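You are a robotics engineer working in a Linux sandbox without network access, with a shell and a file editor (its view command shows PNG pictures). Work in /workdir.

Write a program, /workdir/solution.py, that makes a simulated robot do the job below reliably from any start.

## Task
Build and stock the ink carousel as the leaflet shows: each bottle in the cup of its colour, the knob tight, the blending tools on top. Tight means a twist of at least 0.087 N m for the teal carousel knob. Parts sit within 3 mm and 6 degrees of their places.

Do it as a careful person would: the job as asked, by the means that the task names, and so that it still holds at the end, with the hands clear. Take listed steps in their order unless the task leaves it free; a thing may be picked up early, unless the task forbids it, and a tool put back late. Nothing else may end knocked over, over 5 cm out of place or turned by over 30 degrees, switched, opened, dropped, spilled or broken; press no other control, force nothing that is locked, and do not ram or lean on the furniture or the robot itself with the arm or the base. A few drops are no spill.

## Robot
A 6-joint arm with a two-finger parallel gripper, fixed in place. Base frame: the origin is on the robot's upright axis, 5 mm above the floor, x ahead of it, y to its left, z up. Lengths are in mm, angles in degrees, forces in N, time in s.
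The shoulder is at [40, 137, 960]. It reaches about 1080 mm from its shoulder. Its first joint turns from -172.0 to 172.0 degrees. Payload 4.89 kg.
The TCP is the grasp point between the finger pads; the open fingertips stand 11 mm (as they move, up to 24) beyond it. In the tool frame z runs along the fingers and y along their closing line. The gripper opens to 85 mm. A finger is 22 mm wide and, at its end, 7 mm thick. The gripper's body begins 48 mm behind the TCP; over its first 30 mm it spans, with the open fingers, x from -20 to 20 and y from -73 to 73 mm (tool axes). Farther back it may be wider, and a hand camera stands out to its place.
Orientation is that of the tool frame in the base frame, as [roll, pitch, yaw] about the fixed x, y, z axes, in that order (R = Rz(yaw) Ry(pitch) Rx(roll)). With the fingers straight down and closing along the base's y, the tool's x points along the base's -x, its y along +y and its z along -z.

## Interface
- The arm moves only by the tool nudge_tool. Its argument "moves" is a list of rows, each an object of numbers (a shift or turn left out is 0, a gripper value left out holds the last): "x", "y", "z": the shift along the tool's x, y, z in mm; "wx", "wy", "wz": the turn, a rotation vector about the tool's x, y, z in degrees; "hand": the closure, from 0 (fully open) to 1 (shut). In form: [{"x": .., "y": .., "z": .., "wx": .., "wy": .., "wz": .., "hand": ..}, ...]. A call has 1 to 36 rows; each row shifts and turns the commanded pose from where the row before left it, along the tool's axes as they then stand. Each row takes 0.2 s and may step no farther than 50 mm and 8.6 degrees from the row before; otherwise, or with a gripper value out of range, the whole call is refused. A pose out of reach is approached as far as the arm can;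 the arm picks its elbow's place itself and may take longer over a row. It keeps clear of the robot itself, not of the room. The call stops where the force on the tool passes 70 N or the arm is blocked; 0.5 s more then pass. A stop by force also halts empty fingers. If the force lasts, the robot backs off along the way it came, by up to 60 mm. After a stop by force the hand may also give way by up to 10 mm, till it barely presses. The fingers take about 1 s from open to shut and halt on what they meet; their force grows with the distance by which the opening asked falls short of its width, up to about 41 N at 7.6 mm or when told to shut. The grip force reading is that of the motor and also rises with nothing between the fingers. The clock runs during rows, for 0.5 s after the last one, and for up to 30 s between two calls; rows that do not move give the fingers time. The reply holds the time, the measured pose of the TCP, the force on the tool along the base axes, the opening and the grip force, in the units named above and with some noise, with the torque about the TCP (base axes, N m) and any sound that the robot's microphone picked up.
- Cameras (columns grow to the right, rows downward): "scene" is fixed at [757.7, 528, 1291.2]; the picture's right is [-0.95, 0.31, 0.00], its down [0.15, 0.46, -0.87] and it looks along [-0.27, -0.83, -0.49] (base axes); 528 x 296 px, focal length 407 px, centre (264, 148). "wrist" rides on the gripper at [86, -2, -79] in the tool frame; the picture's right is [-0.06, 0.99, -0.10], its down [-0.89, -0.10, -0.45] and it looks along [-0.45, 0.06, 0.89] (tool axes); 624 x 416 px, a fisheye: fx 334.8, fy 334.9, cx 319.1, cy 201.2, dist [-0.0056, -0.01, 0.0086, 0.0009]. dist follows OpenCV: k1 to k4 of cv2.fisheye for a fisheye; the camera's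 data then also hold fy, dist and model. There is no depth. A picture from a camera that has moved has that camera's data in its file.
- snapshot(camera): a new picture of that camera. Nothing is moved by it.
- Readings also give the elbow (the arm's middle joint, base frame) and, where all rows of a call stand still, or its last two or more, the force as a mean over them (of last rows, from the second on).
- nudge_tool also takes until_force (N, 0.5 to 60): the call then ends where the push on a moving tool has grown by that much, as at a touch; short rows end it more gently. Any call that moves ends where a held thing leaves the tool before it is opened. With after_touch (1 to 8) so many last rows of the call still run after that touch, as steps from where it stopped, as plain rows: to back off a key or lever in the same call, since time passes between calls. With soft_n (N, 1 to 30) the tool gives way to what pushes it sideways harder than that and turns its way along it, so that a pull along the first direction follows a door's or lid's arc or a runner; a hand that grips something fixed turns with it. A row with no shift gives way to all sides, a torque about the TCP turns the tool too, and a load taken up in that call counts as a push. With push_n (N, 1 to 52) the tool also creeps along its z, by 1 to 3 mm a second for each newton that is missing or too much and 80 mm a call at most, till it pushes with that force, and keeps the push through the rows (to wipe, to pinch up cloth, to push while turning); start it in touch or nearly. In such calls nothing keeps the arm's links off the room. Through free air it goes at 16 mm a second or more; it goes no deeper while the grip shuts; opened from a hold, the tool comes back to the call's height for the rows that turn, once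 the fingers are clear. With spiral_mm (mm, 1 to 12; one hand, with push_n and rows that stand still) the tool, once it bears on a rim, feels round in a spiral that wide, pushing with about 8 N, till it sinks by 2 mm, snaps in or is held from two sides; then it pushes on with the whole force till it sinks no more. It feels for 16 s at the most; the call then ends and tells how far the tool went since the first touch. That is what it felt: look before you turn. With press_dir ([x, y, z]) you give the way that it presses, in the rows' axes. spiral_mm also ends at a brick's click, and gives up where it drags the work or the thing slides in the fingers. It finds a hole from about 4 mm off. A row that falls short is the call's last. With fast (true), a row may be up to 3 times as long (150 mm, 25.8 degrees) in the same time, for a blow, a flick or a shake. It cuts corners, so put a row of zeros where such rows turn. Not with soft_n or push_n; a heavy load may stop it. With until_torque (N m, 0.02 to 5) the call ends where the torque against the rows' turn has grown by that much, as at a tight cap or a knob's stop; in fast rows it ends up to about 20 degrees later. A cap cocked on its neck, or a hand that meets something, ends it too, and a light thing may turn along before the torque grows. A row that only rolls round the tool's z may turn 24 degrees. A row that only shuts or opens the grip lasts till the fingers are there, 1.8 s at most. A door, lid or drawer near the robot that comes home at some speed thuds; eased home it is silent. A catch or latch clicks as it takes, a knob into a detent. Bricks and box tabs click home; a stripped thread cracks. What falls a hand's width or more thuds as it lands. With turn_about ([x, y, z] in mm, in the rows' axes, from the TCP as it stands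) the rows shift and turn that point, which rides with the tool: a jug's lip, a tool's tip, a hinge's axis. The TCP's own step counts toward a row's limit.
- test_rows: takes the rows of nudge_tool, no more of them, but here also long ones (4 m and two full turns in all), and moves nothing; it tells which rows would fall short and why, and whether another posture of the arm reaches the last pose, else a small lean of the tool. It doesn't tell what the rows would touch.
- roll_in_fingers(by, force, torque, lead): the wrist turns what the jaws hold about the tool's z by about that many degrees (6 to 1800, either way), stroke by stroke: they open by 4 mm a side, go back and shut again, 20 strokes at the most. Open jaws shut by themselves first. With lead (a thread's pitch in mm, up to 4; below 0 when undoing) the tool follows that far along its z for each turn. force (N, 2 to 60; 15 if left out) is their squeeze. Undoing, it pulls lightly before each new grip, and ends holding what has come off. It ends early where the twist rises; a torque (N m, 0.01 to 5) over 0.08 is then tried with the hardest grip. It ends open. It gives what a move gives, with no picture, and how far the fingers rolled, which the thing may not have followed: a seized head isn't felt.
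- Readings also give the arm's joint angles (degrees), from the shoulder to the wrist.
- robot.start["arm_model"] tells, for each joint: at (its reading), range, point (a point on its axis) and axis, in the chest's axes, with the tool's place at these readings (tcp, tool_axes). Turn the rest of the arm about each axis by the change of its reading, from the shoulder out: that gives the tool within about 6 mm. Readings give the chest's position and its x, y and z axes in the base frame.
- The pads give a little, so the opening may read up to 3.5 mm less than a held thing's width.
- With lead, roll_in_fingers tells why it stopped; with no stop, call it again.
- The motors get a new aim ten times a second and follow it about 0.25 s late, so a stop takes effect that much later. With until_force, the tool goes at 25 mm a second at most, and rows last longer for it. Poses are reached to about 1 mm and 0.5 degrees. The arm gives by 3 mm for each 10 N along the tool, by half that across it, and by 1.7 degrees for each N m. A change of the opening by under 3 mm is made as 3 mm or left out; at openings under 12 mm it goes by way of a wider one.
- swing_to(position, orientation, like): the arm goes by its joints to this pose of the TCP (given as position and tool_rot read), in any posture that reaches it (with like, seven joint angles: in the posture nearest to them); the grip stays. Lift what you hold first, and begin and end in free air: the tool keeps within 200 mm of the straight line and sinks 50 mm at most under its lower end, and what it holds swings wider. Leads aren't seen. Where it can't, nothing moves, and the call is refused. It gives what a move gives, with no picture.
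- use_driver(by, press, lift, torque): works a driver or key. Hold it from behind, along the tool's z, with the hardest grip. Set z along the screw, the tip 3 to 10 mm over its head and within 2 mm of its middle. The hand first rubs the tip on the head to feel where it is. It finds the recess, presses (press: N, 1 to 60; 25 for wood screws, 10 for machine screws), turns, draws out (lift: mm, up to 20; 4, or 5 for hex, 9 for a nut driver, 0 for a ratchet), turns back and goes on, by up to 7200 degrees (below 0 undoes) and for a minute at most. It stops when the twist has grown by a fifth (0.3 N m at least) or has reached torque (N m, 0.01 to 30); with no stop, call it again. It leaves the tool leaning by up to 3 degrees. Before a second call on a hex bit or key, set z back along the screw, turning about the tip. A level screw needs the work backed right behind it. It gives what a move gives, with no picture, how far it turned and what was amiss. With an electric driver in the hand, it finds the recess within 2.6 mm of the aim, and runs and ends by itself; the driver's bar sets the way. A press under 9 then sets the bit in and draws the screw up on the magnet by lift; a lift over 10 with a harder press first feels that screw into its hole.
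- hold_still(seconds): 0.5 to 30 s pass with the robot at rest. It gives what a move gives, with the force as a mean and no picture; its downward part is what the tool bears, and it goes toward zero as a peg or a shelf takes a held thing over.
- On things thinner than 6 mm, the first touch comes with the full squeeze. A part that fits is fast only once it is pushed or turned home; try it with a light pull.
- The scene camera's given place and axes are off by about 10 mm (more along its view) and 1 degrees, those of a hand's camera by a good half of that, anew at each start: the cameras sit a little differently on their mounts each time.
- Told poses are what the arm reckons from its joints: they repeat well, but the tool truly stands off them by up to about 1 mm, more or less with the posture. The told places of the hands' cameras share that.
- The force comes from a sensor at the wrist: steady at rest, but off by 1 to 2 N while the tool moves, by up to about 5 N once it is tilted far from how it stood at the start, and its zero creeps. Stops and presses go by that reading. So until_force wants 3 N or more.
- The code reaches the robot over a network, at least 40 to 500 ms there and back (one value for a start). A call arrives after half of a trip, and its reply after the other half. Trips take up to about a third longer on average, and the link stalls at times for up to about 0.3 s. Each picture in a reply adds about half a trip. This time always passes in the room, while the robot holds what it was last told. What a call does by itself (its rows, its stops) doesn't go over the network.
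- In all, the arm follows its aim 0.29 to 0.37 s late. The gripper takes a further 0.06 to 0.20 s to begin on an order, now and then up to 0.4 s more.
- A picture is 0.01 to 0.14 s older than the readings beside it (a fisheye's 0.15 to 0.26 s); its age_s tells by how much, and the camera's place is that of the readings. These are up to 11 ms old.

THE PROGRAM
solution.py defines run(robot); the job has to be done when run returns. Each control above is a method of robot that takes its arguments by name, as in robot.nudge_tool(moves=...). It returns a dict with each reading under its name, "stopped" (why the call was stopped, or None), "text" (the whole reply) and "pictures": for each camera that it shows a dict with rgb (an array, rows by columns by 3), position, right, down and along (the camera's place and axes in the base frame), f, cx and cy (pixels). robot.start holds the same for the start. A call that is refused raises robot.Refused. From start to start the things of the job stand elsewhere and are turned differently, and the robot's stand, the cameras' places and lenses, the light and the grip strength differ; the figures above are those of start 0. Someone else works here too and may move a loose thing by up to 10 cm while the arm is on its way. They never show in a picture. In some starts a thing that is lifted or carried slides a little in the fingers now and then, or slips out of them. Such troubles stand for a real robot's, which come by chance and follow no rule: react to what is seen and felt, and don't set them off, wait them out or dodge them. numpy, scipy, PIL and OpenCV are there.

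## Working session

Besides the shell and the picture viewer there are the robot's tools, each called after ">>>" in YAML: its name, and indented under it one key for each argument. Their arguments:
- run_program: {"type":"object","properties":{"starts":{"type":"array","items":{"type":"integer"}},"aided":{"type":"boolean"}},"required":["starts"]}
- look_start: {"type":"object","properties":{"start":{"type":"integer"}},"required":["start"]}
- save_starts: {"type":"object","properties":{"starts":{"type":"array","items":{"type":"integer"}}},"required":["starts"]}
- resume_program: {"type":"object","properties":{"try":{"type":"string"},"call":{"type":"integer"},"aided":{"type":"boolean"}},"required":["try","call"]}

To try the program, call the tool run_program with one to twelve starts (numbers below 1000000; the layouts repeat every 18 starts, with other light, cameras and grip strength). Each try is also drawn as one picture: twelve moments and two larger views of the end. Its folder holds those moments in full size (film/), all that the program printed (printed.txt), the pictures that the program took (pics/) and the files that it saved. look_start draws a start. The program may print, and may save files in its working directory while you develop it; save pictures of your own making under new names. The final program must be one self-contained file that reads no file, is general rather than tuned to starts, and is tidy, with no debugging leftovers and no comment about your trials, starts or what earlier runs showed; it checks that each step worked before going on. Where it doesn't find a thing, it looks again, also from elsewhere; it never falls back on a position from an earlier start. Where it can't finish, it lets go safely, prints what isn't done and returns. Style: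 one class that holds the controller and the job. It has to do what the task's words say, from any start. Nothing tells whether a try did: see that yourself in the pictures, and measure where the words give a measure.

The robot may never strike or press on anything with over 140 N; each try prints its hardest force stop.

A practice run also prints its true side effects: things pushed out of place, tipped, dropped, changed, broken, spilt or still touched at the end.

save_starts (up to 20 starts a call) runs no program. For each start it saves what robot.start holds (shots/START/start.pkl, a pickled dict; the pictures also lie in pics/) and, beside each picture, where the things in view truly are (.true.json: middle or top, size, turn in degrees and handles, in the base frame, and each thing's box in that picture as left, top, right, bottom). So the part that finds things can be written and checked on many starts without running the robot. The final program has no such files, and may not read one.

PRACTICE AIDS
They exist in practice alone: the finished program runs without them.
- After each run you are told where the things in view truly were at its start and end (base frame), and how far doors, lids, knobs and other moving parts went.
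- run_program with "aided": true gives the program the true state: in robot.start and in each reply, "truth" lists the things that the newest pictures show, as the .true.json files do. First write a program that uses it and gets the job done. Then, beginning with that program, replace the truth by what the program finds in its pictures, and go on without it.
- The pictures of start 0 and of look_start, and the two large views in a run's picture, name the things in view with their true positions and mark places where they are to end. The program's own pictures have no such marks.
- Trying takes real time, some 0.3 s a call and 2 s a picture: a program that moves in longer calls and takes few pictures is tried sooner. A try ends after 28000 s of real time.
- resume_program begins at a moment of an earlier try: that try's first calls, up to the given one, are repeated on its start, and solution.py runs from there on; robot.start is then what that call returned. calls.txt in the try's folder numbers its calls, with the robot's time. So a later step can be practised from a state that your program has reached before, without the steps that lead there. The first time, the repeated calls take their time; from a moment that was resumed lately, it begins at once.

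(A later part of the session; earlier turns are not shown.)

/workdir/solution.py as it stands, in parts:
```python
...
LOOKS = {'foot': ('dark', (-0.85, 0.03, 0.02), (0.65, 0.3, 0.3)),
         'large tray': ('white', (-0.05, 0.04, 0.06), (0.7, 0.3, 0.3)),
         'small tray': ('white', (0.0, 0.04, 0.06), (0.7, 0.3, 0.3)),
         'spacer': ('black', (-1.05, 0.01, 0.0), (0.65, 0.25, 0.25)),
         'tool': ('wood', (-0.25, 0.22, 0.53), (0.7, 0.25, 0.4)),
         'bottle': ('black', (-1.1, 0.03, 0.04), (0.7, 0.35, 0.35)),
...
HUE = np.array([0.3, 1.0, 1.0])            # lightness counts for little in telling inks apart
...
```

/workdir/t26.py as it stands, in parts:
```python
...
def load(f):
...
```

```bash
cd /workdir && cat src/dev.py && cat ed.py && cat t26.py | head -50
```

```text
import pickle, time, traceback, copy
np.set_printoptions(suppress=True, precision=1, linewidth=250)
DROP={}; LATE=16; SKIP=(); JAM=0; PUSH=(); OFF=0
#OPT
def log(*a): print(*a, file=open('log.txt', 'a'))
SK=('clock','position','tool_rot','force','mean force','torque','grip_width','grasp_force','elbow','chest position','chest axes','joint angles',"joints allow a turn about the tool's z of")
class Dev(CarouselBuilder):
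    def __init__(s, robot):
        s.rng=np.random.default_rng(int(abs(robot.start['position'][0])*10)); s.pics=[]; s.truth=robot.start.get('truth',[]); super().__init__(robot)
    def tr(s,part):
        T=[t for t in s.truth if part.kind.split()[0] in t['name'] and part.name.split()[0] in t['name']]
        if not T: return ''
        t=min(T,key=lambda t:np.linalg.norm(s.middle(part)-t['centre']))
        return 'err %s tilt %s'%(s.middle(part)-t['centre'],t['tilt'])
    def snap(s):
        rep=s.robot.snapshot(camera='wrist'); c=rep['pictures']['wrist']; s.truth=rep.get('truth',[])
        s.pics.append(dict(c,rgb=None,p=s.position,R=s.rot,w=s.opening,state=(s.mount,s.table,s.scale,copy.deepcopy(s.parts)),held=[i for i,p in enumerate(s.parts) if p is s.held],truth=s.truth,by=traceback.extract_stack()[-2].name))
        return s.make_view(c,s.position,s.rot,s.opening)
    def nudge(s,rows,**o):
        r=super().nudge(rows,**o)
        extra=[l[:200].replace("the force on the tool changed by as much as was asked; the commanded pose now lies on the row's line, as far along as the tool got",'FORCE') for l in s.reply['text'].split('\n') if l.split(':')[0] not in SK]
        if extra or 'until_torque' in o or len(rows)==1: log('      .',s.reply['clock'],s.position,'F',s.reply['force'],'T',s.reply['torque'][2],'w',s.opening,'j6',s.reply['joint angles'][-1],extra)
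        if 'until_torque' in o:
            s.strokes+=1
            if s.strokes==JAM: return False
        return r
    def reachable(s,w):
        r=super().reachable(w)
        if not r:
            rows=s.rows_through(w,130,44)
            log('    unreachable',w[-1][0],s.attitude(*w[-1]),len(rows),s.robot.test_rows(moves=rows[:36])['text'][:170])
        return r
    def take_stock(s):
        super().take_stock(); log('stock mount',s.mount,'table %.1f scale %.4f'%(s.table,s.scale),[(t['foot_top_z'],t['size']) for t in s.truth[:1]],s.tr(s.foot))
    def plan(s,part,seat,*a):
        t=time.process_time(); r=super().plan(part,seat,*a)
        if s.quiet: return r
        log('PLAN',part.name,part.base,'r%.0f'%np.hypot(*part.base[:2]),'->',s.seat_place(seat,part.kind,np.eye(3)),'aside'*(not seat.carrier.mounted),r and [s.attitude(part.base,r[0])[[0,2]],s.attitude(s.foot.base,r[1])[[0,2]]],'%.1fs'%(time.process_time()-t),'pic',len(s.pics),'t',s.reply['clock']); return r
    def refit(s,group,views,*a,**k):
        r=super().refit(group,views,*a,**k); by=traceback.extract_stack()[-2].name
        if by!='review': log('    refit',by,group[0].name,len(views),r,'sup %.2f %.0f'%s.support(group[0],views[:1],s.others(group[0])),s.tr(group[0]))
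        return r
    def check_hold(s,view):
        p=s.held; a=s.support(p,[view]); b=p.base; r=super().check_hold(view); log('    hold',r,'w',s.opening,'sup %.2f %.0f'%a,s.tr(p),'pic',len(s.pics)-1,'' if b is p.base else 'NOTE slid %s'%(p.base-b)); return r
    def plan_push(s,part):
        t=time.process_time(); r=super().plan_push(part); log('NOTE push',part.name,s.middle(part),r and (r[0],s.attitude(r[0],r[1]),r[2]),'%.1fs'%(time.process_time()-t)); return r
    def bring(s,seat,rot):
        p=s.held
        if DROP and not hasattr(p,'dropped') and s.rng.random()<DROP.get(p.kind,0):
            p.dropped=True; rows=s.rows_through(s.way_to(*s.hover(seat,rot,seat.entry*s.scale+7))[:-2],30)
            k=int(s.rng.integers(2,min(len(rows),LATE)+1)); w=s.opening; rows=rows[:k]; rows[max(k-2,0)]['hand']=1-(w+7)/85.2
            s.nudge(rows); s.set_opening(w-7); log('NOTE drop',p.name,p.base,'k',k,'from post %.0f'%s.apart(p,s.foot)); return s.holding()
        p.dropped=True
        return super().bring(seat,rot)
    def build_tier(s,steps):
        super().build_tier([x for x in steps if x[0].name.split()[0] not in SKIP])
    def read(s,r):
        super().read(r)
        if 'rolled' in r.get('text',''): log('NOTE roll',[l[:300] for l in r['text'].split('\n') if l.split(':')[0] not in SK],s.position,s.opening)
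    def steady_force(s):
        f=super().steady_force(); log('      steady',f,'mean force' in s.reply,s.position); return f
    def check_stock(s):
        super().check_stock(); log('stock check',[p.name for p in s.parts if p.lost])
    def blocker(s,part,seats):
        t=time.process_time(); s.quiet=True; r=super().blocker(part,seats); s.quiet=False; log('NOTE blocker',r and r.name,'%.0fs'%(time.process_time()-t)); return r
    quiet=False; strokes=0
    def tighten(s,idle):
        if s.strokes==JAM: log('NOTE jam'); return True
        r=super().tighten(idle); log('NOTE tighten',r,'%.2f'%(s.twist()-idle),'above %.1f'%(s.held.base-s.seat_place(s.held.seat))[2]); return r
    def install(s,part):
        if part.name in PUSH and s.rng.random()<.5: s.inspect(part); s.push_clear(part)
        try: super().install(part)
        except RuntimeError as e:
            if not DROP: raise
            log('NOTE GAVE UP',e,'pic',len(s.pics)-1)
            gone=[p for p in s.parts if p.lost]
            s.parts=[p for p in s.parts if not p.lost and p is not part]
            for p in gone+[part]: p.mounted=True
            if any(p.kind not in ('bottle','tool') for p in gone+[part]): raise
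    def lower(s,seat,rot,*a):
        if OFF and seat.carrier.mounted:
            e=polar(s.rng.uniform(.5,1)*OFF,s.rng.uniform(0,360)); s.held.base=s.held.base+e; s.hold(s.held); log('  offset',e); s.settle(*s.hover(seat,rot,seat.entry*s.scale+7))
        p=s.held; r=super().lower(seat,rot,*a); log('  lower',r,p.base-s.seat_place(seat,p.kind,p.rot)); return r
    def find_lost(s,part):
        L=[p for p in s.parts if p.lost]
        if L: log('  LOST',[(p.name,s.tr(p)) for p in L],'pic',len(s.pics)-1)
        t=time.process_time(); super().find_lost(part); log('  took %.0fs'%(time.process_time()-t))
    def recognise(s,f,v):
        L=[p for p in s.parts if p.lost]; super().recognise(f,v)
        for p in L:
            if not p.lost: log('  FOUND',p.name,p.base,p.rot[:,2],'%.2f'%f.merit,s.tr(p),'pic',len(s.pics)-1)
for _n in ('take','catch_thread','screw_down','seated','set_aside','find_carousel'):
    def _w(s,*a,_n=_n,**k):
        r=getattr(CarouselBuilder,_n)(s,*a,**k)
        if not r or _n in ('catch_thread','screw_down','set_aside'): log('  '+_n.upper(),r,'pic',len(s.pics)-1)
        return r
    setattr(Dev,_n,_w)
def run(robot):
    b=Dev(robot); build=b.build
    def wrapped():
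        try: build(); log('DONE')
        except Exception: log('FAILED',traceback.format_exc()[-700:]); raise
    b.build=wrapped
    try: b.run()
    finally: pickle.dump(b.pics,open('log.pkl','wb')); log('cpu %.0f'%time.process_time())
def sub(p,a,b):
    p='src/'+p; s=open(p).read(); assert s.count(a)==1,(p,a,s.count(a)); open(p,'w').write(s.replace(a,b))
def between(p,a,b,new):
    p='src/'+p; s=open(p).read(); i=s.index(a); j=s.index(b,i) if b else len(s); open(p,'w').write(s[:i]+new+s[j:])
H,M,V,S,P,J,D='00_head.py 10_motion.py 20_vision.py 30_survey.py 40_plan.py 50_job.py dev.py'.split()
import pickle,glob,sys,numpy as np,copy,time
from solution import *
np.set_printoptions(suppress=True,precision=1,linewidth=200)
def load(f):
    pics=pickle.load(open(f,'rb')); b=CarouselBuilder.__new__(CarouselBuilder)
    b.shapes={k:b.build_shape(k) for k in SECTIONS}; b.failures=[]; b.held=None
    first=[p for p in pics if p['state'][3] and any(q.mounted for q in p['state'][3])][0]
    places=[p.base[:2] for p in first['state'][3]]
    by_robot=[polar(350,azimuth_of(p)+a)[:2] for p in places for a in (-40,40)]
    b.work_area=ConvexHull(places).equations; b.open_area=ConvexHull(places+by_robot).equations
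    b.mount,b.table,b.scale,b.parts=pics[-1]['state']; b.foot=b.of_kind('foot')[0]
    b.position,b.rot,b.opening=pics[-1]['p'],pics[-1]['R'],30.
    b.reachable=lambda w:True
    return b,pics
if __name__=='__main__':
    b,pics=load(sorted(glob.glob('runs/*_start14/log.pkl')+glob.glob('runs/*_start32/log.pkl')+glob.glob('runs/*_start104/log.pkl'))[-1])
    print(b.table,b.scale,b.foot.base,[p.name for p in b.parts if not p.mounted])
    t=b.of_kind('tool')[2]; t.mounted=False; seat=t.seat
    t2=b.of_kind('tool')[3]; t2.mounted=False; t2.base=np.array([130,-850,b.table])
    for xy in ((150,-720),(122,-710),(190,-830)):
        r=b.resting('tool',np.r_[xy,b.table],97,95); t.base,t.rot=r.base,r.rot
        print('tool',b.middle(t),t.rot[:,2])
        obst=b.others(t); tall=np.concatenate([b.surface(p)[::4] for p in obst]); tall=tall[tall[:,2]>b.table+50]
        for name,s in (('cup',seat),('free',b.free_seat(t,0))):
            print(name,b.seat_place(s))
            for grip in TOPPLED_GRIPS['tool'][:1]:
                t.grip=grip
                for rots in b.grips(t):
                    rot=rots[0]; pos=b.grip_position(t,rot)
                    st=b.plan_setting(t,pos,rot,s,obst,1e9)
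                    if st:
                        arm=b.posture(pos,rot); corners=np.r_[[pos-rot[:,2]*190],arm.chain]
                        links=np.concatenate([np.linspace(a,c,4) for a,c in zip(corners,corners[1:])])
                        print('  ',b.attitude(pos,rot),'set %.0f'%st.cost,b.attitude(st.position,st.rot),'take %.0f'%b.arm_cost(pos,rot,tall),'gap %.0f'%(cdist(links,tall).min()-60),'roll %.0f swing %.0f'%(arm.roll,arm.swing))
```

```bash
cd /workdir && cat > t33.py <<'E'
import pickle,numpy as np
from solution import *
np.set_printoptions(suppress=True,precision=2,linewidth=200)
R=pickle.load(open('t32.pkl','rb'))
pc=lambda a:np.percentile(a,[0,1,5,25,50,75,95,99,100]) if len(a) else None
for kind in ('bottle','tool'):
    for there in (True,False):
        X=[r for r in R if kind in r['name'] and r['there']==there]
        print(kind,there,len(X),'verdicts',{v:sum(r['verdict']==v and r['verdict'] is not None or (v is None and r['verdict'] is None) for r in X) for v in (True,False,None)}, 'passing',sum(bool(r['verdict']) and r['sh']<3.5 for r in X))
        print('  m',pc([r['m'] for r in X])); print('  sh',pc([r['sh'] for r in X]))
        mat,c,s=LOOKS[kind]
        print('  colourmiss',pc([np.linalg.norm((r['c'][mat]-c)/s) for r in X if mat in r['c']]))
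        if kind=='bottle':
            print('  ink',pc([np.linalg.norm((r['c']['shoulder']-r['colour'])*HUE) for r in X if 'shoulder' in r['c']]))
            print('  neck-cap',pc([r['c']['neck'][0]-r['c']['black'][0] for r in X if 'neck' in r['c'] and 'black' in r['c']]))
            print('  shoulder-cap',pc([r['c']['shoulder'][0]-r['c']['black'][0] for r in X if 'shoulder' in r['c'] and 'black' in r['c']]))
for r in R:
    if not r['there'] and r['verdict']: print(r['d'],r['i'],r['name'],'m %.2f l %.0f sh %.1f'%(r['m'],r['l'],r['sh']),{k:v for k,v in r['c'].items() if k in('black','shoulder','wood')},r['colour'])
E
python t33.py
```

```text
bottle True 581 verdicts {True: 577, False: 0, None: 4} passing 577
  m [0.51 0.56 0.61 0.66 0.68 0.71 0.74 0.78 0.81]
  sh [0.05 0.08 0.17 0.35 0.54 0.78 1.31 2.27 2.95]
  colourmiss [0.02 0.03 0.06 0.13 0.23 0.35 0.62 0.82 0.9 ]
  ink [0.02 0.04 0.06 0.09 0.12 0.15 0.21 0.27 0.42]
  neck-cap [0.35 0.45 0.57 0.72 0.8  0.9  1.01 1.08 1.16]
  shoulder-cap [0.31 0.38 0.5  0.64 0.77 0.88 1.07 1.25 1.29]
bottle False 934 verdicts {True: 219, False: 715, None: 0} passing 219
  m [-0.11 -0.06 -0.01  0.05  0.14  0.44  0.56  0.64  0.67]
  sh [0.03 0.1  0.22 0.66 1.13 1.61 2.44 3.12 4.68]
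  colourmiss [0.39 0.46 0.82 1.   1.23 1.49 1.69 1.76 1.84]
  ink [0.02 0.03 0.06 0.3  0.41 0.59 0.71 0.81 0.85]
  neck-cap [-1.22 -1.06 -0.91 -0.65 -0.36 -0.15  0.06  0.13  0.25]
  shoulder-cap [-0.69 -0.54 -0.43 -0.23 -0.08 -0.02  0.05  0.11  0.28]
tool True 78 verdicts {True: 77, False: 1, None: 0} passing 77
  m [0.24 0.34 0.5  0.61 0.65 0.68 0.75 0.77 0.79]
  sh [0.1  0.11 0.23 0.37 0.53 0.81 1.43 2.08 2.25]
  colourmiss [0.06 0.09 0.12 0.22 0.41 0.49 0.79 0.86 1.02]
tool False 183 verdicts {True: 3, False: 180, None: 0} passing 3
  m [0.09 0.1  0.13 0.21 0.24 0.31 0.48 0.61 0.63]
  sh [0.02 0.07 0.11 0.3  0.51 1.1  2.34 2.92 3.15]
  colourmiss [1.28 1.3  1.32 1.35 1.38 1.41 1.52 1.59 1.6 ]
runs/028_start113 31 grey bottle m 0.44 l 186 sh 1.2 {np.str_('black'): array([-0.41,  0.04,  0.07]), np.str_('shoulder'): array([-0.5 ,  0.04,  0.07])} [-0.21  0.03  0.03]
runs/028_start113 31 red bottle m 0.58 l 228 sh 0.7 {np.str_('black'): array([-0.43,  0.07,  0.09]), np.str_('shoulder'): array([-0.44,  0.07,  0.09])} [-0.43  0.59  0.25]
runs/028_start113 37 red bottle m 0.57 l 228 sh 0.6 {np.str_('black'): array([-0.42,  0.07,  0.09]), np.str_('shoulder'): array([-0.41,  0.06,  0.09])} [-0.43  0.59  0.25]
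runs/028_start113 43 red bottle m 0.55 l 228 sh 0.7 {np.str_('black'): array([-0.43,  0.08,  0.09]), np.str_('shoulder'): array([-0.42,  0.07,  0.09])} [-0.43  0.59  0.25]
runs/028_start113 49 grey bottle m 0.45 l 199 sh 0.4 {np.str_('black'): array([-0.42,  0.04,  0.07]), np.str_('shoulder'): array([-0.47,  0.04,  0.08])} [-0.21  0.03  0.03]
runs/028_start113 49 red bottle m 0.53 l 223 sh 1.1 {np.str_('black'): array([-0.45,  0.07,  0.09]), np.str_('shoulder'): array([-0.43,  0.06,  0.08])} [-0.43  0.59  0.25]
runs/028_start113 55 grey bottle m 0.43 l 188 sh 1.3 {np.str_('black'): array([-0.43,  0.04,  0.08]), np.str_('shoulder'): array([-0.48,  0.04,  0.08])} [-0.21  0.03  0.03]
runs/028_start113 55 red bottle m 0.55 l 221 sh 0.8 {np.str_('black'): array([-0.42,  0.08,  0.09]), np.str_('shoulder'): array([-0.48,  0.07,  0.09])} [-0.43  0.59  0.25]
runs/028_start113 61 grey bottle m 0.47 l 185 sh 1.4 {np.str_('black'): array([-0.41,  0.04,  0.07]), np.str_('shoulder'): array([-0.47,  0.04,  0.08])} [-0.21  0.03  0.03]
runs/028_start113 61 red bottle m 0.55 l 218 sh 0.2 {np.str_('black'): array([-0.43,  0.06,  0.09]), np.str_('shoulder'): array([-0.49,  0.06,  0.09])} [-0.43  0.59  0.25]
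runs/028_start113 73 grey bottle m 0.44 l 182 sh 1.6 {np.str_('black'): array([-0.43,  0.04,  0.07]), np.str_('shoulder'): array([-0.48,  0.05,  0.08])} [-0.21  0.03  0.03]
runs/028_start113 73 red bottle m 0.52 l 223 sh 1.2 {np.str_('black'): array([-0.45,  0.07,  0.09]), np.str_('shoulder'): array([-0.48,  0.07,  0.09])} [-0.43  0.59  0.25]
runs/028_start113 79 grey bottle m 0.44 l 198 sh 1.2 {np.str_('black'): array([-0.44,  0.04,  0.08]), np.str_('shoulder'): array([-0.49,  0.04,  0.08])} [-0.21  0.03  0.03]
runs/028_start115 136 tool m 0.61 l 292 sh 1.1 {np.str_('wood'): array([0.02, 0.06, 0.05])} None
runs/028_start110 26 brown bottle m 0.61 l 193 sh 0.4 {np.str_('black'): array([-0.42,  0.05,  0.07]), np.str_('shoulder'): array([-0.5 ,  0.05,  0.07])} [-0.45  0.25  0.3 ]
runs/028_start110 32 brown bottle m 0.57 l 192 sh 0.4 {np.str_('black'): array([-0.47,  0.05,  0.06]), np.str_('shoulder'): array([-0.54,  0.05,  0.06])} [-0.45  0.25  0.3 ]
runs/028_start110 38 brown bottle m 0.60 l 193 sh 0.5 {np.str_('black'): array([-0.47,  0.06,  0.06]), np.str_('shoulder'): array([-0.55,  0.06,  0.07])} [-0.45  0.25  0.3 ]
runs/028_start110 44 brown bottle m 0.52 l 192 sh 2.0 {np.str_('black'): array([-0.44,  0.05,  0.05]), np.str_('shoulder'): array([-0.49,  0.05,  0.05])} [-0.45  0.25  0.3 ]
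runs/028_start110 50 brown bottle m 0.61 l 191 sh 0.3 {np.str_('black'): array([-0.47,  0.03,  0.06]), np.str_('shoulder'): array([-0.56,  0.03,  0.06])} [-0.45  0.25  0.3 ]
runs/028_start110 56 brown bottle m 0.59 l 192 sh 0.2 {np.str_('black'): array([-0.46,  0.05,  0.06]), np.str_('shoulder'): array([-0.54,  0.05,  0.07])} [-0.45  0.25  0.3 ]
runs/028_start110 62 brown bottle m 0.57 l 192 sh 0.4 {np.str_('black'): array([-0.48,  0.05,  0.06]), np.str_('shoulder'): array([-0.53,  0.05,  0.06])} [-0.45  0.25  0.3 ]
runs/028_start110 68 brown bottle m 0.59 l 192 sh 0.4 {np.str_('black'): array([-0.49,  0.05,  0.06]), np.str_('shoulder'): array([-0.56,  0.05,  0.06])} [-0.45  0.25  0.3 ]
runs/028_start110 74 brown bottle m 0.56 l 192 sh 0.7 {np.str_('black'): array([-0.47,  0.05,  0.07]), np.str_('shoulder'): array([-0.56,  0.06,  0.08])} [-0.45  0.25  0.3 ]
runs/028_start110 80 brown bottle m 0.59 l 193 sh 0.1 {np.str_('black'): array([-0.51,  0.05,  0.06]), np.str_('shoulder'): array([-0.56,  0.05,  0.07])} [-0.45  0.25  0.3 ]
runs/028_start114 33 grey bottle m 0.48 l 182 sh 0.5 {np.str_('black'): array([-0.41,  0.01,  0.07]), np.str_('shoulder'): array([-0.44,  0.01,  0.06])} [-0.04  0.02  0.03]
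runs/028_start114 33 red bottle m 0.55 l 231 sh 0.7 {np.str_('black'): array([-0.44,  0.07,  0.12]), np.str_('shoulder'): array([-0.45,  0.06,  0.12])} [-0.32  0.62  0.37]
runs/028_start114 42 grey bottle m 0.49 l 181 sh 0.4 {np.str_('black'): array([-0.42,  0.02,  0.08]), np.str_('shoulder'): array([-0.44,  0.02,  0.07])} [-0.04  0.02  0.03]
runs/028_start114 42 red bottle m 0.54 l 229 sh 0.4 {np.str_('black'): array([-0.44,  0.07,  0.12]), np.str_('shoulder'): array([-0.46,  0.06,  0.12])} [-0.32  0.62  0.37]
runs/028_start114 51 red bottle m 0.56 l 230 sh 0.3 {np.str_('black'): array([-0.44,  0.08,  0.12]), np.str_('shoulder'): array([-0.46,  0.07,  0.11])} [-0.32  0.62  0.37]
runs/028_start114 60 grey bottle m 0.45 l 180 sh 0.5 {np.str_('black'): array([-0.42,  0.02,  0.07]), np.str_('shoulder'): array([-0.45,  0.02,  0.06])} [-0.04  0.02  0.03]
runs/028_start114 60 red bottle m 0.55 l 229 sh 0.7 {np.str_('black'): array([-0.47,  0.07,  0.12]), np.str_('shoulder'): array([-0.45,  0.06,  0.12])} [-0.32  0.62  0.37]
runs/028_start114 69 grey bottle m 0.48 l 181 sh 0.7 {np.str_('black'): array([-0.44,  0.02,  0.07]), np.str_('shoulder'): array([-0.46,  0.02,  0.06])} [-0.04  0.02  0.03]
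runs/028_start114 69 red bottle m 0.53 l 232 sh 0.6 {np.str_('black'): array([-0.49,  0.08,  0.12]), np.str_('shoulder'): array([-0.45,  0.07,  0.12])} [-0.32  0.62  0.37]
runs/028_start114 78 grey bottle m 0.48 l 180 sh 0.7 {np.str_('black'): array([-0.43,  0.02,  0.08]), np.str_('shoulder'): array([-0.44,  0.02,  0.06])} [-0.04  0.02  0.03]
runs/028_start114 78 red bottle m 0.56 l 226 sh 0.4 {np.str_('black'): array([-0.46,  0.08,  0.11]), np.str_('shoulder'): array([-0.43,  0.07,  0.11])} [-0.32  0.62  0.37]
runs/028_start114 84 grey bottle m 0.50 l 180 sh 0.7 {np.str_('black'): array([-0.43,  0.02,  0.08]), np.str_('shoulder'): array([-0.45,  0.02,  0.07])} [-0.04  0.02  0.03]
runs/028_start114 84 red bottle m 0.55 l 231 sh 0.5 {np.str_('black'): array([-0.46,  0.08,  0.11]), np.str_('shoulder'): array([-0.46,  0.07,  0.11])} [-0.32  0.62  0.37]
runs/028_start114 93 grey bottle m 0.50 l 180 sh 0.5 {np.str_('black'): array([-0.44,  0.03,  0.08]), np.str_('shoulder'): array([-0.48,  0.03,  0.07])} [-0.04  0.02  0.03]
runs/028_start114 93 red bottle m 0.57 l 229 sh 0.2 {np.str_('black'): array([-0.47,  0.07,  0.12]), np.str_('shoulder'): array([-0.47,  0.07,  0.12])} [-0.32  0.62  0.37]
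runs/028_start114 99 grey bottle m 0.47 l 181 sh 0.7 {np.str_('black'): array([-0.48,  0.03,  0.08]), np.str_('shoulder'): array([-0.48,  0.02,  0.07])} [-0.04  0.02  0.03]
runs/028_start114 144 tool m 0.63 l 280 sh 0.8 {np.str_('wood'): array([-0.24,  0.02,  0.08])} None
runs/028_start109 25 brown bottle m 0.52 l 201 sh 1.0 {np.str_('black'): array([-0.45,  0.06,  0.08]), np.str_('shoulder'): array([-0.49,  0.05,  0.07])} [-0.54  0.22  0.33]
runs/028_start109 25 grey bottle m 0.39 l 168 sh 1.1 {np.str_('black'): array([-0.5 ,  0.04,  0.07]), np.str_('shoulder'): array([-0.53,  0.04,  0.07])} [-0.22  0.03  0.03]
runs/028_start109 31 brown bottle m 0.53 l 199 sh 1.2 {np.str_('black'): array([-0.46,  0.06,  0.08]), np.str_('shoulder'): array([-0.53,  0.06,  0.07])} [-0.54  0.22  0.33]
runs/028_start109 31 grey bottle m 0.36 l 167 sh 0.8 {np.str_('black'): array([-0.52,  0.05,  0.07]), np.str_('shoulder'): array([-0.53,  0.05,  0.06])} [-0.22  0.03  0.03]
runs/028_start109 37 brown bottle m 0.54 l 204 sh 1.0 {np.str_('black'): array([-0.48,  0.06,  0.07]), np.str_('shoulder'): array([-0.51,  0.05,  0.07])} [-0.54  0.22  0.33]
runs/028_start109 37 grey bottle m 0.46 l 165 sh 1.3 {np.str_('black'): array([-0.51,  0.05,  0.07]), np.str_('shoulder'): array([-0.55,  0.05,  0.07])} [-0.22  0.03  0.03]
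runs/028_start109 43 brown bottle m 0.55 l 204 sh 1.4 {np.str_('black'): array([-0.47,  0.05,  0.06]), np.str_('shoulder'): array([-0.52,  0.05,  0.05])} [-0.54  0.22  0.33]
runs/028_start109 43 grey bottle m 0.42 l 162 sh 1.3 {np.str_('black'): array([-0.52,  0.04,  0.06]), np.str_('shoulder'): array([-0.55,  0.04,  0.06])} [-0.22  0.03  0.03]
runs/028_start109 49 brown bottle m 0.58 l 205 sh 1.1 {np.str_('black'): array([-0.47,  0.04,  0.06]), np.str_('shoulder'): array([-0.51,  0.04,  0.05])} [-0.54  0.22  0.33]
runs/028_start109 49 grey bottle m 0.50 l 158 sh 1.4 {np.str_('black'): array([-0.51,  0.04,  0.07]), np.str_('shoulder'): array([-0.56,  0.04,  0.06])} [-0.22  0.03  0.03]
runs/028_start109 55 brown bottle m 0.58 l 205 sh 0.9 {np.str_('black'): array([-0.48,  0.05,  0.07]), np.str_('shoulder'): array([-0.52,  0.04,  0.06])} [-0.54  0.22  0.33]
runs/028_start109 55 grey bottle m 0.44 l 158 sh 1.5 {np.str_('black'): array([-0.52,  0.05,  0.06]), np.str_('shoulder'): array([-0.55,  0.05,  0.06])} [-0.22  0.03  0.03]
runs/028_start109 61 brown bottle m 0.56 l 205 sh 1.1 {np.str_('black'): array([-0.47,  0.05,  0.07]), np.str_('shoulder'): array([-0.51,  0.05,  0.06])} [-0.54  0.22  0.33]
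runs/028_start109 61 grey bottle m 0.47 l 167 sh 1.1 {np.str_('black'): array([-0.53,  0.05,  0.06]), np.str_('shoulder'): array([-0.56,  0.05,  0.06])} [-0.22  0.03  0.03]
runs/028_start109 67 brown bottle m 0.56 l 205 sh 1.0 {np.str_('black'): array([-0.46,  0.05,  0.07]), np.str_('shoulder'): array([-0.5 ,  0.05,  0.06])} [-0.54  0.22  0.33]
runs/028_start109 67 grey bottle m 0.44 l 157 sh 1.6 {np.str_('black'): array([-0.5 ,  0.05,  0.06]), np.str_('shoulder'): array([-0.57,  0.05,  0.06])} [-0.22  0.03  0.03]
runs/028_start109 73 brown bottle m 0.56 l 202 sh 1.0 {np.str_('black'): array([-0.46,  0.05,  0.06]), np.str_('shoulder'): array([-0.52,  0.05,  0.06])} [-0.54  0.22  0.33]
runs/028_start109 73 grey bottle m 0.45 l 167 sh 1.1 {np.str_('black'): array([-0.53,  0.04,  0.06]), np.str_('shoulder'): array([-0.59,  0.04,  0.05])} [-0.22  0.03  0.03]
runs/028_start109 79 brown bottle m 0.55 l 205 sh 1.1 {np.str_('black'): array([-0.5 ,  0.05,  0.06]), np.str_('shoulder'): array([-0.52,  0.05,  0.06])} [-0.54  0.22  0.33]
runs/028_start111 25 grey bottle m 0.40 l 191 sh 0.7 {np.str_('black'): array([-0.44,  0.03,  0.07]), np.str_('shoulder'): array([-0.49,  0.02,  0.06])} [-0.24  0.04  0.06]
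runs/028_start111 25 red bottle m 0.46 l 239 sh 0.2 {np.str_('black'): array([-0.51,  0.09,  0.11]), np.str_('shoulder'): array([-0.45,  0.05,  0.09])} [-0.45  0.69  0.5 ]
runs/028_start111 31 grey bottle m 0.40 l 191 sh 1.0 {np.str_('black'): array([-0.44,  0.03,  0.07]), np.str_('shoulder'): array([-0.49,  0.02,  0.06])} [-0.24  0.04  0.06]
runs/028_start111 31 red bottle m 0.45 l 239 sh 0.5 {np.str_('black'): array([-0.54,  0.11,  0.12]), np.str_('shoulder'): array([-0.45,  0.07,  0.1 ])} [-0.45  0.69  0.5 ]
runs/028_start111 37 brown bottle m 0.45 l 238 sh 0.1 {np.str_('black'): array([-0.42,  0.03,  0.08]), np.str_('shoulder'): array([-0.4 ,  0.02,  0.06])} [-0.52  0.22  0.37]
runs/028_start111 37 grey bottle m 0.44 l 191 sh 0.9 {np.str_('black'): array([-0.44,  0.03,  0.07]), np.str_('shoulder'): array([-0.51,  0.03,  0.07])} [-0.24  0.04  0.06]
runs/028_start111 37 red bottle m 0.47 l 239 sh 0.3 {np.str_('black'): array([-0.54,  0.09,  0.11]), np.str_('shoulder'): array([-0.47,  0.07,  0.09])} [-0.45  0.69  0.5 ]
runs/028_start111 43 grey bottle m 0.46 l 191 sh 1.2 {np.str_('black'): array([-0.45,  0.03,  0.07]), np.str_('shoulder'): array([-0.52,  0.03,  0.06])} [-0.24  0.04  0.06]
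runs/028_start111 43 red bottle m 0.44 l 238 sh 0.3 {np.str_('black'): array([-0.52,  0.1 ,  0.11]), np.str_('shoulder'): array([-0.47,  0.07,  0.1 ])} [-0.45  0.69  0.5 ]
runs/028_start111 49 brown bottle m 0.46 l 241 sh 0.4 {np.str_('black'): array([-0.41,  0.03,  0.06]), np.str_('shoulder'): array([-0.39,  0.02,  0.05])} [-0.52  0.22  0.37]
runs/028_start111 49 grey bottle m 0.40 l 192 sh 1.0 {np.str_('black'): array([-0.44,  0.03,  0.07]), np.str_('shoulder'): array([-0.51,  0.03,  0.07])} [-0.24  0.04  0.06]
runs/028_start111 49 red bottle m 0.44 l 239 sh 0.2 {np.str_('black'): array([-0.55,  0.12,  0.12]), np.str_('shoulder'): array([-0.48,  0.07,  0.1 ])} [-0.45  0.69  0.5 ]
runs/028_start111 55 grey bottle m 0.36 l 191 sh 0.8 {np.str_('black'): array([-0.45,  0.04,  0.07]), np.str_('shoulder'): array([-0.51,  0.04,  0.06])} [-0.24  0.04  0.06]
runs/028_start111 55 red bottle m 0.49 l 245 sh 0.3 {np.str_('black'): array([-0.52,  0.1 ,  0.11]), np.str_('shoulder'): array([-0.47,  0.07,  0.1 ])} [-0.45  0.69  0.5 ]
runs/028_start111 61 brown bottle m 0.45 l 236 sh 0.4 {np.str_('black'): array([-0.41,  0.04,  0.07]), np.str_('shoulder'): array([-0.4 ,  0.02,  0.06])} [-0.52  0.22  0.37]
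runs/028_start111 61 grey bottle m 0.44 l 190 sh 0.3 {np.str_('black'): array([-0.43,  0.03,  0.07]), np.str_('shoulder'): array([-0.48,  0.03,  0.06])} [-0.24  0.04  0.06]
runs/028_start111 61 red bottle m 0.47 l 241 sh 0.1 {np.str_('black'): array([-0.53,  0.13,  0.12]), np.str_('shoulder'): array([-0.49,  0.07,  0.1 ])} [-0.45  0.69  0.5 ]
runs/028_start111 67 brown bottle m 0.47 l 239 sh 0.2 {np.str_('black'): array([-0.42,  0.03,  0.08]), np.str_('shoulder'): array([-0.41,  0.02,  0.07])} [-0.52  0.22  0.37]
runs/028_start111 67 grey bottle m 0.47 l 191 sh 0.9 {np.str_('black'): array([-0.45,  0.03,  0.07]), np.str_('shoulder'): array([-0.51,  0.03,  0.07])} [-0.24  0.04  0.06]
runs/028_start111 67 red bottle m 0.45 l 238 sh 0.2 {np.str_('black'): array([-0.56,  0.14,  0.13]), np.str_('shoulder'): array([-0.48,  0.07,  0.1 ])} [-0.45  0.69  0.5 ]
runs/028_start111 73 brown bottle m 0.47 l 240 sh 0.2 {np.str_('black'): array([-0.47,  0.06,  0.09]), np.str_('shoulder'): array([-0.44,  0.04,  0.07])} [-0.52  0.22  0.37]
< truncated lines 104-159 >
...own bottle m 0.46 l 236 sh 1.0 {np.str_('black'): array([-0.79,  0.02,  0.05]), np.str_('shoulder'): array([-0.82,  0.  ,  0.04])} [-0.61  0.19  0.27]
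runs/052_start178 62 grey bottle m 0.43 l 193 sh 0.4 {np.str_('black'): array([-0.63,  0.05,  0.06]), np.str_('shoulder'): array([-0.76,  0.04,  0.05])} [-0.24  0.03  0.04]
runs/052_start178 68 brown bottle m 0.49 l 236 sh 0.9 {np.str_('black'): array([-0.8 ,  0.03,  0.04]), np.str_('shoulder'): array([-0.83,  0.02,  0.04])} [-0.61  0.19  0.27]
runs/052_start178 68 grey bottle m 0.39 l 193 sh 1.8 {np.str_('black'): array([-0.62,  0.05,  0.05]), np.str_('shoulder'): array([-0.69,  0.05,  0.05])} [-0.24  0.03  0.04]
runs/052_start178 74 brown bottle m 0.47 l 236 sh 0.8 {np.str_('black'): array([-0.81,  0.02,  0.04]), np.str_('shoulder'): array([-0.82,  0.02,  0.04])} [-0.61  0.19  0.27]
runs/052_start178 74 grey bottle m 0.42 l 193 sh 0.6 {np.str_('black'): array([-0.65,  0.05,  0.06]), np.str_('shoulder'): array([-0.77,  0.05,  0.05])} [-0.24  0.03  0.04]
runs/052_start178 80 brown bottle m 0.51 l 236 sh 0.8 {np.str_('black'): array([-0.83,  0.04,  0.06]), np.str_('shoulder'): array([-0.84,  0.04,  0.05])} [-0.61  0.19  0.27]
runs/052_start157 25 red bottle m 0.65 l 192 sh 0.3 {np.str_('black'): array([-0.39,  0.06,  0.06]), np.str_('shoulder'): array([-0.47,  0.08,  0.07])} [-0.39  0.62  0.32]
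runs/052_start157 25 orange bottle m 0.50 l 247 sh 0.1 {np.str_('black'): array([-0.49,  0.09,  0.09]), np.str_('shoulder'): array([-0.5 ,  0.07,  0.08])} [-0.3   0.37  0.58]
runs/052_start157 31 red bottle m 0.66 l 192 sh 0.3 {np.str_('black'): array([-0.37,  0.06,  0.05]), np.str_('shoulder'): array([-0.46,  0.09,  0.06])} [-0.39  0.62  0.32]
runs/052_start157 31 orange bottle m 0.48 l 246 sh 0.6 {np.str_('black'): array([-0.51,  0.1 ,  0.09]), np.str_('shoulder'): array([-0.5 ,  0.09,  0.08])} [-0.3   0.37  0.58]
runs/052_start157 37 red bottle m 0.64 l 193 sh 0.8 {np.str_('black'): array([-0.37,  0.06,  0.05]), np.str_('shoulder'): array([-0.46,  0.08,  0.06])} [-0.39  0.62  0.32]
runs/052_start157 37 orange bottle m 0.50 l 246 sh 0.2 {np.str_('black'): array([-0.55,  0.11,  0.1 ]), np.str_('shoulder'): array([-0.51,  0.09,  0.09])} [-0.3   0.37  0.58]
runs/052_start157 42 red bottle m 0.66 l 193 sh 0.6 {np.str_('black'): array([-0.36,  0.06,  0.06]), np.str_('shoulder'): array([-0.47,  0.08,  0.06])} [-0.39  0.62  0.32]
runs/052_start157 42 orange bottle m 0.53 l 247 sh 0.5 {np.str_('black'): array([-0.55,  0.09,  0.1 ]), np.str_('shoulder'): array([-0.52,  0.09,  0.09])} [-0.3   0.37  0.58]
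runs/052_start157 47 red bottle m 0.64 l 194 sh 0.2 {np.str_('black'): array([-0.36,  0.06,  0.07]), np.str_('shoulder'): array([-0.46,  0.09,  0.08])} [-0.39  0.62  0.32]
runs/052_start157 47 orange bottle m 0.51 l 246 sh 0.5 {np.str_('black'): array([-0.57,  0.09,  0.1 ]), np.str_('shoulder'): array([-0.53,  0.08,  0.09])} [-0.3   0.37  0.58]
runs/052_start157 50 red bottle m 0.65 l 194 sh 0.1 {np.str_('black'): array([-0.39,  0.07,  0.06]), np.str_('shoulder'): array([-0.48,  0.09,  0.07])} [-0.39  0.62  0.32]
runs/052_start157 50 orange bottle m 0.51 l 246 sh 0.5 {np.str_('black'): array([-0.51,  0.09,  0.1 ]), np.str_('shoulder'): array([-0.52,  0.08,  0.09])} [-0.3   0.37  0.58]
runs/052_start157 75 red bottle m 0.66 l 192 sh 0.1 {np.str_('black'): array([-0.37,  0.06,  0.05]), np.str_('shoulder'): array([-0.46,  0.07,  0.05])} [-0.39  0.62  0.32]
runs/052_start157 75 orange bottle m 0.50 l 247 sh 0.4 {np.str_('black'): array([-0.52,  0.09,  0.1 ]), np.str_('shoulder'): array([-0.53,  0.08,  0.09])} [-0.3   0.37  0.58]
runs/052_start157 85 red bottle m 0.67 l 193 sh 0.9 {np.str_('black'): array([-0.38,  0.06,  0.06]), np.str_('shoulder'): array([-0.48,  0.11,  0.07])} [-0.39  0.62  0.32]
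runs/052_start157 85 orange bottle m 0.50 l 239 sh 1.1 {np.str_('black'): array([-0.51,  0.07,  0.1 ]), np.str_('shoulder'): array([-0.52,  0.06,  0.09])} [-0.3   0.37  0.58]
runs/052_start157 94 red bottle m 0.63 l 192 sh 0.4 {np.str_('black'): array([-0.38,  0.06,  0.06]), np.str_('shoulder'): array([-0.47,  0.08,  0.07])} [-0.39  0.62  0.32]
runs/052_start157 94 orange bottle m 0.55 l 247 sh 0.6 {np.str_('black'): array([-0.56,  0.09,  0.09]), np.str_('shoulder'): array([-0.53,  0.08,  0.08])} [-0.3   0.37  0.58]
runs/052_start157 100 red bottle m 0.66 l 193 sh 1.0 {np.str_('black'): array([-0.39,  0.06,  0.06]), np.str_('shoulder'): array([-0.5 ,  0.12,  0.08])} [-0.39  0.62  0.32]
runs/052_start157 100 orange bottle m 0.51 l 248 sh 0.2 {np.str_('black'): array([-0.53,  0.09,  0.09]), np.str_('shoulder'): array([-0.53,  0.08,  0.09])} [-0.3   0.37  0.58]
runs/052_start157 106 red bottle m 0.64 l 193 sh 0.6 {np.str_('black'): array([-0.4 ,  0.05,  0.06]), np.str_('shoulder'): array([-0.49,  0.06,  0.06])} [-0.39  0.62  0.32]
runs/052_start157 106 orange bottle m 0.51 l 237 sh 1.2 {np.str_('black'): array([-0.55,  0.08,  0.09]), np.str_('shoulder'): array([-0.54,  0.08,  0.08])} [-0.3   0.37  0.58]
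runs/052_start157 112 red bottle m 0.64 l 192 sh 0.1 {np.str_('black'): array([-0.38,  0.05,  0.06]), np.str_('shoulder'): array([-0.48,  0.07,  0.06])} [-0.39  0.62  0.32]
runs/052_start157 112 orange bottle m 0.51 l 247 sh 0.3 {np.str_('black'): array([-0.56,  0.09,  0.09]), np.str_('shoulder'): array([-0.56,  0.08,  0.08])} [-0.3   0.37  0.58]
runs/052_start157 118 red bottle m 0.65 l 193 sh 0.3 {np.str_('black'): array([-0.41,  0.06,  0.06]), np.str_('shoulder'): array([-0.5 ,  0.08,  0.07])} [-0.39  0.62  0.32]
runs/052_start196 25 brown bottle m 0.50 l 224 sh 1.6 {np.str_('black'): array([-0.4 ,  0.03,  0.06]), np.str_('shoulder'): array([-0.41,  0.03,  0.05])} [-0.43  0.22  0.32]
runs/052_start196 79 brown bottle m 0.53 l 233 sh 1.1 {np.str_('black'): array([-0.41,  0.04,  0.09]), np.str_('shoulder'): array([-0.4 ,  0.04,  0.08])} [-0.43  0.22  0.32]
runs/039_start140 37 brown bottle m 0.51 l 219 sh 1.2 {np.str_('black'): array([-0.42,  0.04,  0.08]), np.str_('shoulder'): array([-0.43,  0.04,  0.08])} [-0.47  0.2   0.32]
runs/039_start140 37 grey bottle m 0.42 l 183 sh 2.1 {np.str_('black'): array([-0.45,  0.04,  0.08]), np.str_('shoulder'): array([-0.44,  0.04,  0.08])} [-0.24  0.03  0.05]
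runs/039_start140 43 brown bottle m 0.52 l 214 sh 1.3 {np.str_('black'): array([-0.44,  0.02,  0.07]), np.str_('shoulder'): array([-0.44,  0.02,  0.07])} [-0.47  0.2   0.32]
runs/039_start140 43 grey bottle m 0.43 l 191 sh 1.8 {np.str_('black'): array([-0.48,  0.05,  0.09]), np.str_('shoulder'): array([-0.47,  0.05,  0.08])} [-0.24  0.03  0.05]
runs/039_start140 49 brown bottle m 0.52 l 216 sh 1.7 {np.str_('black'): array([-0.47,  0.02,  0.06]), np.str_('shoulder'): array([-0.47,  0.01,  0.07])} [-0.47  0.2   0.32]
runs/039_start140 49 grey bottle m 0.43 l 183 sh 2.4 {np.str_('black'): array([-0.45,  0.05,  0.09]), np.str_('shoulder'): array([-0.43,  0.05,  0.08])} [-0.24  0.03  0.05]
runs/039_start140 55 brown bottle m 0.53 l 218 sh 1.8 {np.str_('black'): array([-0.48,  0.03,  0.04]), np.str_('shoulder'): array([-0.48,  0.03,  0.04])} [-0.47  0.2   0.32]
runs/039_start140 55 grey bottle m 0.42 l 181 sh 1.7 {np.str_('black'): array([-0.43,  0.05,  0.08]), np.str_('shoulder'): array([-0.44,  0.05,  0.07])} [-0.24  0.03  0.05]
runs/039_start140 61 brown bottle m 0.52 l 219 sh 1.9 {np.str_('black'): array([-0.47,  0.03,  0.05]), np.str_('shoulder'): array([-0.5 ,  0.03,  0.05])} [-0.47  0.2   0.32]
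runs/039_start140 61 grey bottle m 0.42 l 194 sh 1.5 {np.str_('black'): array([-0.44,  0.04,  0.08]), np.str_('shoulder'): array([-0.46,  0.04,  0.07])} [-0.24  0.03  0.05]
runs/039_start140 67 brown bottle m 0.52 l 222 sh 1.8 {np.str_('black'): array([-0.46,  0.03,  0.06]), np.str_('shoulder'): array([-0.47,  0.03,  0.07])} [-0.47  0.2   0.32]
runs/039_start140 67 grey bottle m 0.44 l 186 sh 1.5 {np.str_('black'): array([-0.44,  0.05,  0.08]), np.str_('shoulder'): array([-0.47,  0.04,  0.07])} [-0.24  0.03  0.05]
runs/039_start140 73 brown bottle m 0.53 l 219 sh 1.5 {np.str_('black'): array([-0.46,  0.04,  0.05]), np.str_('shoulder'): array([-0.48,  0.04,  0.05])} [-0.47  0.2   0.32]
runs/039_start140 73 grey bottle m 0.45 l 178 sh 1.6 {np.str_('black'): array([-0.44,  0.05,  0.08]), np.str_('shoulder'): array([-0.48,  0.05,  0.08])} [-0.24  0.03  0.05]
runs/039_start140 78 brown bottle m 0.52 l 221 sh 1.5 {np.str_('black'): array([-0.47,  0.04,  0.07]), np.str_('shoulder'): array([-0.49,  0.04,  0.07])} [-0.47  0.2   0.32]
runs/039_start140 78 grey bottle m 0.45 l 184 sh 1.7 {np.str_('black'): array([-0.44,  0.05,  0.09]), np.str_('shoulder'): array([-0.47,  0.05,  0.08])} [-0.24  0.03  0.05]
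runs/039_start140 87 brown bottle m 0.49 l 215 sh 1.8 {np.str_('black'): array([-0.46,  0.04,  0.06]), np.str_('shoulder'): array([-0.45,  0.04,  0.06])} [-0.47  0.2   0.32]
runs/039_start140 87 grey bottle m 0.44 l 184 sh 1.6 {np.str_('black'): array([-0.42,  0.05,  0.09]), np.str_('shoulder'): array([-0.44,  0.05,  0.08])} [-0.24  0.03  0.05]
runs/039_start140 93 brown bottle m 0.51 l 213 sh 1.8 {np.str_('black'): array([-0.46,  0.03,  0.06]), np.str_('shoulder'): array([-0.47,  0.03,  0.06])} [-0.47  0.2   0.32]
runs/039_start140 93 grey bottle m 0.37 l 193 sh 1.7 {np.str_('black'): array([-0.5 ,  0.05,  0.08]), np.str_('shoulder'): array([-0.52,  0.05,  0.07])} [-0.24  0.03  0.05]
runs/039_start140 99 brown bottle m 0.51 l 215 sh 1.4 {np.str_('black'): array([-0.47,  0.01,  0.05]), np.str_('shoulder'): array([-0.48,  0.  ,  0.06])} [-0.47  0.2   0.32]
runs/039_start140 126 tool m 0.62 l 358 sh 0.4 {np.str_('wood'): array([-0.45,  0.05,  0.08])} None
runs/039_start142 25 brown bottle m 0.55 l 246 sh 0.4 {np.str_('black'): array([-0.5 ,  0.05,  0.07]), np.str_('shoulder'): array([-0.45,  0.04,  0.07])} [-0.66  0.24  0.36]
runs/039_start142 25 grey bottle m 0.43 l 199 sh 0.9 {np.str_('black'): array([-0.41,  0.04,  0.08]), np.str_('shoulder'): array([-0.49,  0.05,  0.08])} [-0.35  0.03  0.05]
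runs/039_start142 29 brown bottle m 0.54 l 248 sh 0.3 {np.str_('black'): array([-0.49,  0.05,  0.07]), np.str_('shoulder'): array([-0.43,  0.04,  0.07])} [-0.66  0.24  0.36]
runs/039_start142 38 brown bottle m 0.55 l 246 sh 0.4 {np.str_('black'): array([-0.5 ,  0.05,  0.07]), np.str_('shoulder'): array([-0.46,  0.05,  0.07])} [-0.66  0.24  0.36]
runs/039_start142 44 brown bottle m 0.56 l 248 sh 0.3 {np.str_('black'): array([-0.48,  0.05,  0.07]), np.str_('shoulder'): array([-0.46,  0.05,  0.07])} [-0.66  0.24  0.36]
runs/039_start142 50 brown bottle m 0.56 l 250 sh 0.3 {np.str_('black'): array([-0.48,  0.04,  0.08]), np.str_('shoulder'): array([-0.44,  0.04,  0.07])} [-0.66  0.24  0.36]
runs/039_start142 50 grey bottle m 0.46 l 198 sh 1.3 {np.str_('black'): array([-0.42,  0.05,  0.09]), np.str_('shoulder'): array([-0.5 ,  0.06,  0.08])} [-0.35  0.03  0.05]
runs/039_start142 56 brown bottle m 0.56 l 248 sh 0.2 {np.str_('black'): array([-0.5 ,  0.04,  0.07]), np.str_('shoulder'): array([-0.47,  0.04,  0.07])} [-0.66  0.24  0.36]
runs/039_start142 62 brown bottle m 0.56 l 253 sh 0.2 {np.str_('black'): array([-0.48,  0.04,  0.07]), np.str_('shoulder'): array([-0.45,  0.04,  0.07])} [-0.66  0.24  0.36]
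runs/039_start142 62 grey bottle m 0.43 l 199 sh 0.1 {np.str_('black'): array([-0.43,  0.05,  0.09]), np.str_('shoulder'): array([-0.47,  0.05,  0.08])} [-0.35  0.03  0.05]
runs/039_start142 68 brown bottle m 0.57 l 253 sh 0.1 {np.str_('black'): array([-0.48,  0.05,  0.09]), np.str_('shoulder'): array([-0.47,  0.05,  0.08])} [-0.66  0.24  0.36]
runs/039_start142 68 grey bottle m 0.43 l 198 sh 0.8 {np.str_('black'): array([-0.44,  0.06,  0.08]), np.str_('shoulder'): array([-0.51,  0.06,  0.08])} [-0.35  0.03  0.05]
runs/039_start142 74 brown bottle m 0.55 l 253 sh 0.0 {np.str_('black'): array([-0.49,  0.05,  0.08]), np.str_('shoulder'): array([-0.47,  0.05,  0.08])} [-0.66  0.24  0.36]
runs/039_start142 74 grey bottle m 0.48 l 198 sh 1.1 {np.str_('black'): array([-0.41,  0.05,  0.09]), np.str_('shoulder'): array([-0.52,  0.05,  0.09])} [-0.35  0.03  0.05]
runs/039_start142 80 brown bottle m 0.58 l 251 sh 0.3 {np.str_('black'): array([-0.49,  0.06,  0.09]), np.str_('shoulder'): array([-0.46,  0.06,  0.09])} [-0.66  0.24  0.36]
runs/039_start142 80 grey bottle m 0.45 l 199 sh 0.3 {np.str_('black'): array([-0.45,  0.05,  0.08]), np.str_('shoulder'): array([-0.48,  0.05,  0.07])} [-0.35  0.03  0.05]
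runs/039_start142 85 brown bottle m 0.57 l 251 sh 0.2 {np.str_('black'): array([-0.5 ,  0.06,  0.08]), np.str_('shoulder'): array([-0.44,  0.06,  0.08])} [-0.66  0.24  0.36]
runs/039_start142 85 grey bottle m 0.39 l 199 sh 0.9 {np.str_('black'): array([-0.42,  0.05,  0.08]), np.str_('shoulder'): array([-0.49,  0.05,  0.07])} [-0.35  0.03  0.05]
runs/039_start142 90 brown bottle m 0.53 l 252 sh 0.2 {np.str_('black'): array([-0.46,  0.06,  0.09]), np.str_('shoulder'): array([-0.43,  0.06,  0.08])} [-0.66  0.24  0.36]
runs/039_start142 90 grey bottle m 0.42 l 199 sh 1.2 {np.str_('black'): array([-0.42,  0.05,  0.08]), np.str_('shoulder'): array([-0.52,  0.05,  0.08])} [-0.35  0.03  0.05]
runs/039_start142 93 brown bottle m 0.54 l 252 sh 0.3 {np.str_('black'): array([-0.48,  0.06,  0.08]), np.str_('shoulder'): array([-0.44,  0.06,  0.08])} [-0.66  0.24  0.36]
runs/039_start142 93 grey bottle m 0.34 l 199 sh 0.6 {np.str_('black'): array([-0.43,  0.05,  0.08]), np.str_('shoulder'): array([-0.5 ,  0.05,  0.07])} [-0.35  0.03  0.05]
runs/039_start142 108 brown bottle m 0.54 l 251 sh 0.1 {np.str_('black'): array([-0.49,  0.06,  0.08]), np.str_('shoulder'): array([-0.43,  0.06,  0.08])} [-0.66  0.24  0.36]
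runs/039_start142 108 grey bottle m 0.44 l 199 sh 0.9 {np.str_('black'): array([-0.43,  0.05,  0.09]), np.str_('shoulder'): array([-0.52,  0.05,  0.08])} [-0.35  0.03  0.05]
runs/039_start142 111 brown bottle m 0.56 l 252 sh 0.2 {np.str_('black'): array([-0.48,  0.06,  0.09]), np.str_('shoulder'): array([-0.45,  0.06,  0.08])} [-0.66  0.24  0.36]
runs/039_start142 111 grey bottle m 0.42 l 200 sh 0.6 {np.str_('black'): array([-0.45,  0.05,  0.08]), np.str_('shoulder'): array([-0.52,  0.05,  0.08])} [-0.35  0.03  0.05]
runs/039_start142 150 brown bottle m 0.56 l 252 sh 0.2 {np.str_('black'): array([-0.46,  0.05,  0.08]), np.str_('shoulder'): array([-0.45,  0.05,  0.08])} [-0.66  0.24  0.36]
runs/039_start142 150 grey bottle m 0.44 l 199 sh 0.8 {np.str_('black'): array([-0.45,  0.05,  0.08]), np.str_('shoulder'): array([-0.48,  0.05,  0.08])} [-0.35  0.03  0.05]
runs/039_start142 153 brown bottle m 0.57 l 252 sh 0.3 {np.str_('black'): array([-0.49,  0.05,  0.09]), np.str_('shoulder'): array([-0.45,  0.05,  0.08])} [-0.66  0.24  0.36]
runs/039_start142 153 grey bottle m 0.45 l 199 sh 1.0 {np.str_('black'): array([-0.45,  0.05,  0.08]), np.str_('shoulder'): array([-0.53,  0.05,  0.08])} [-0.35  0.03  0.05]
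```

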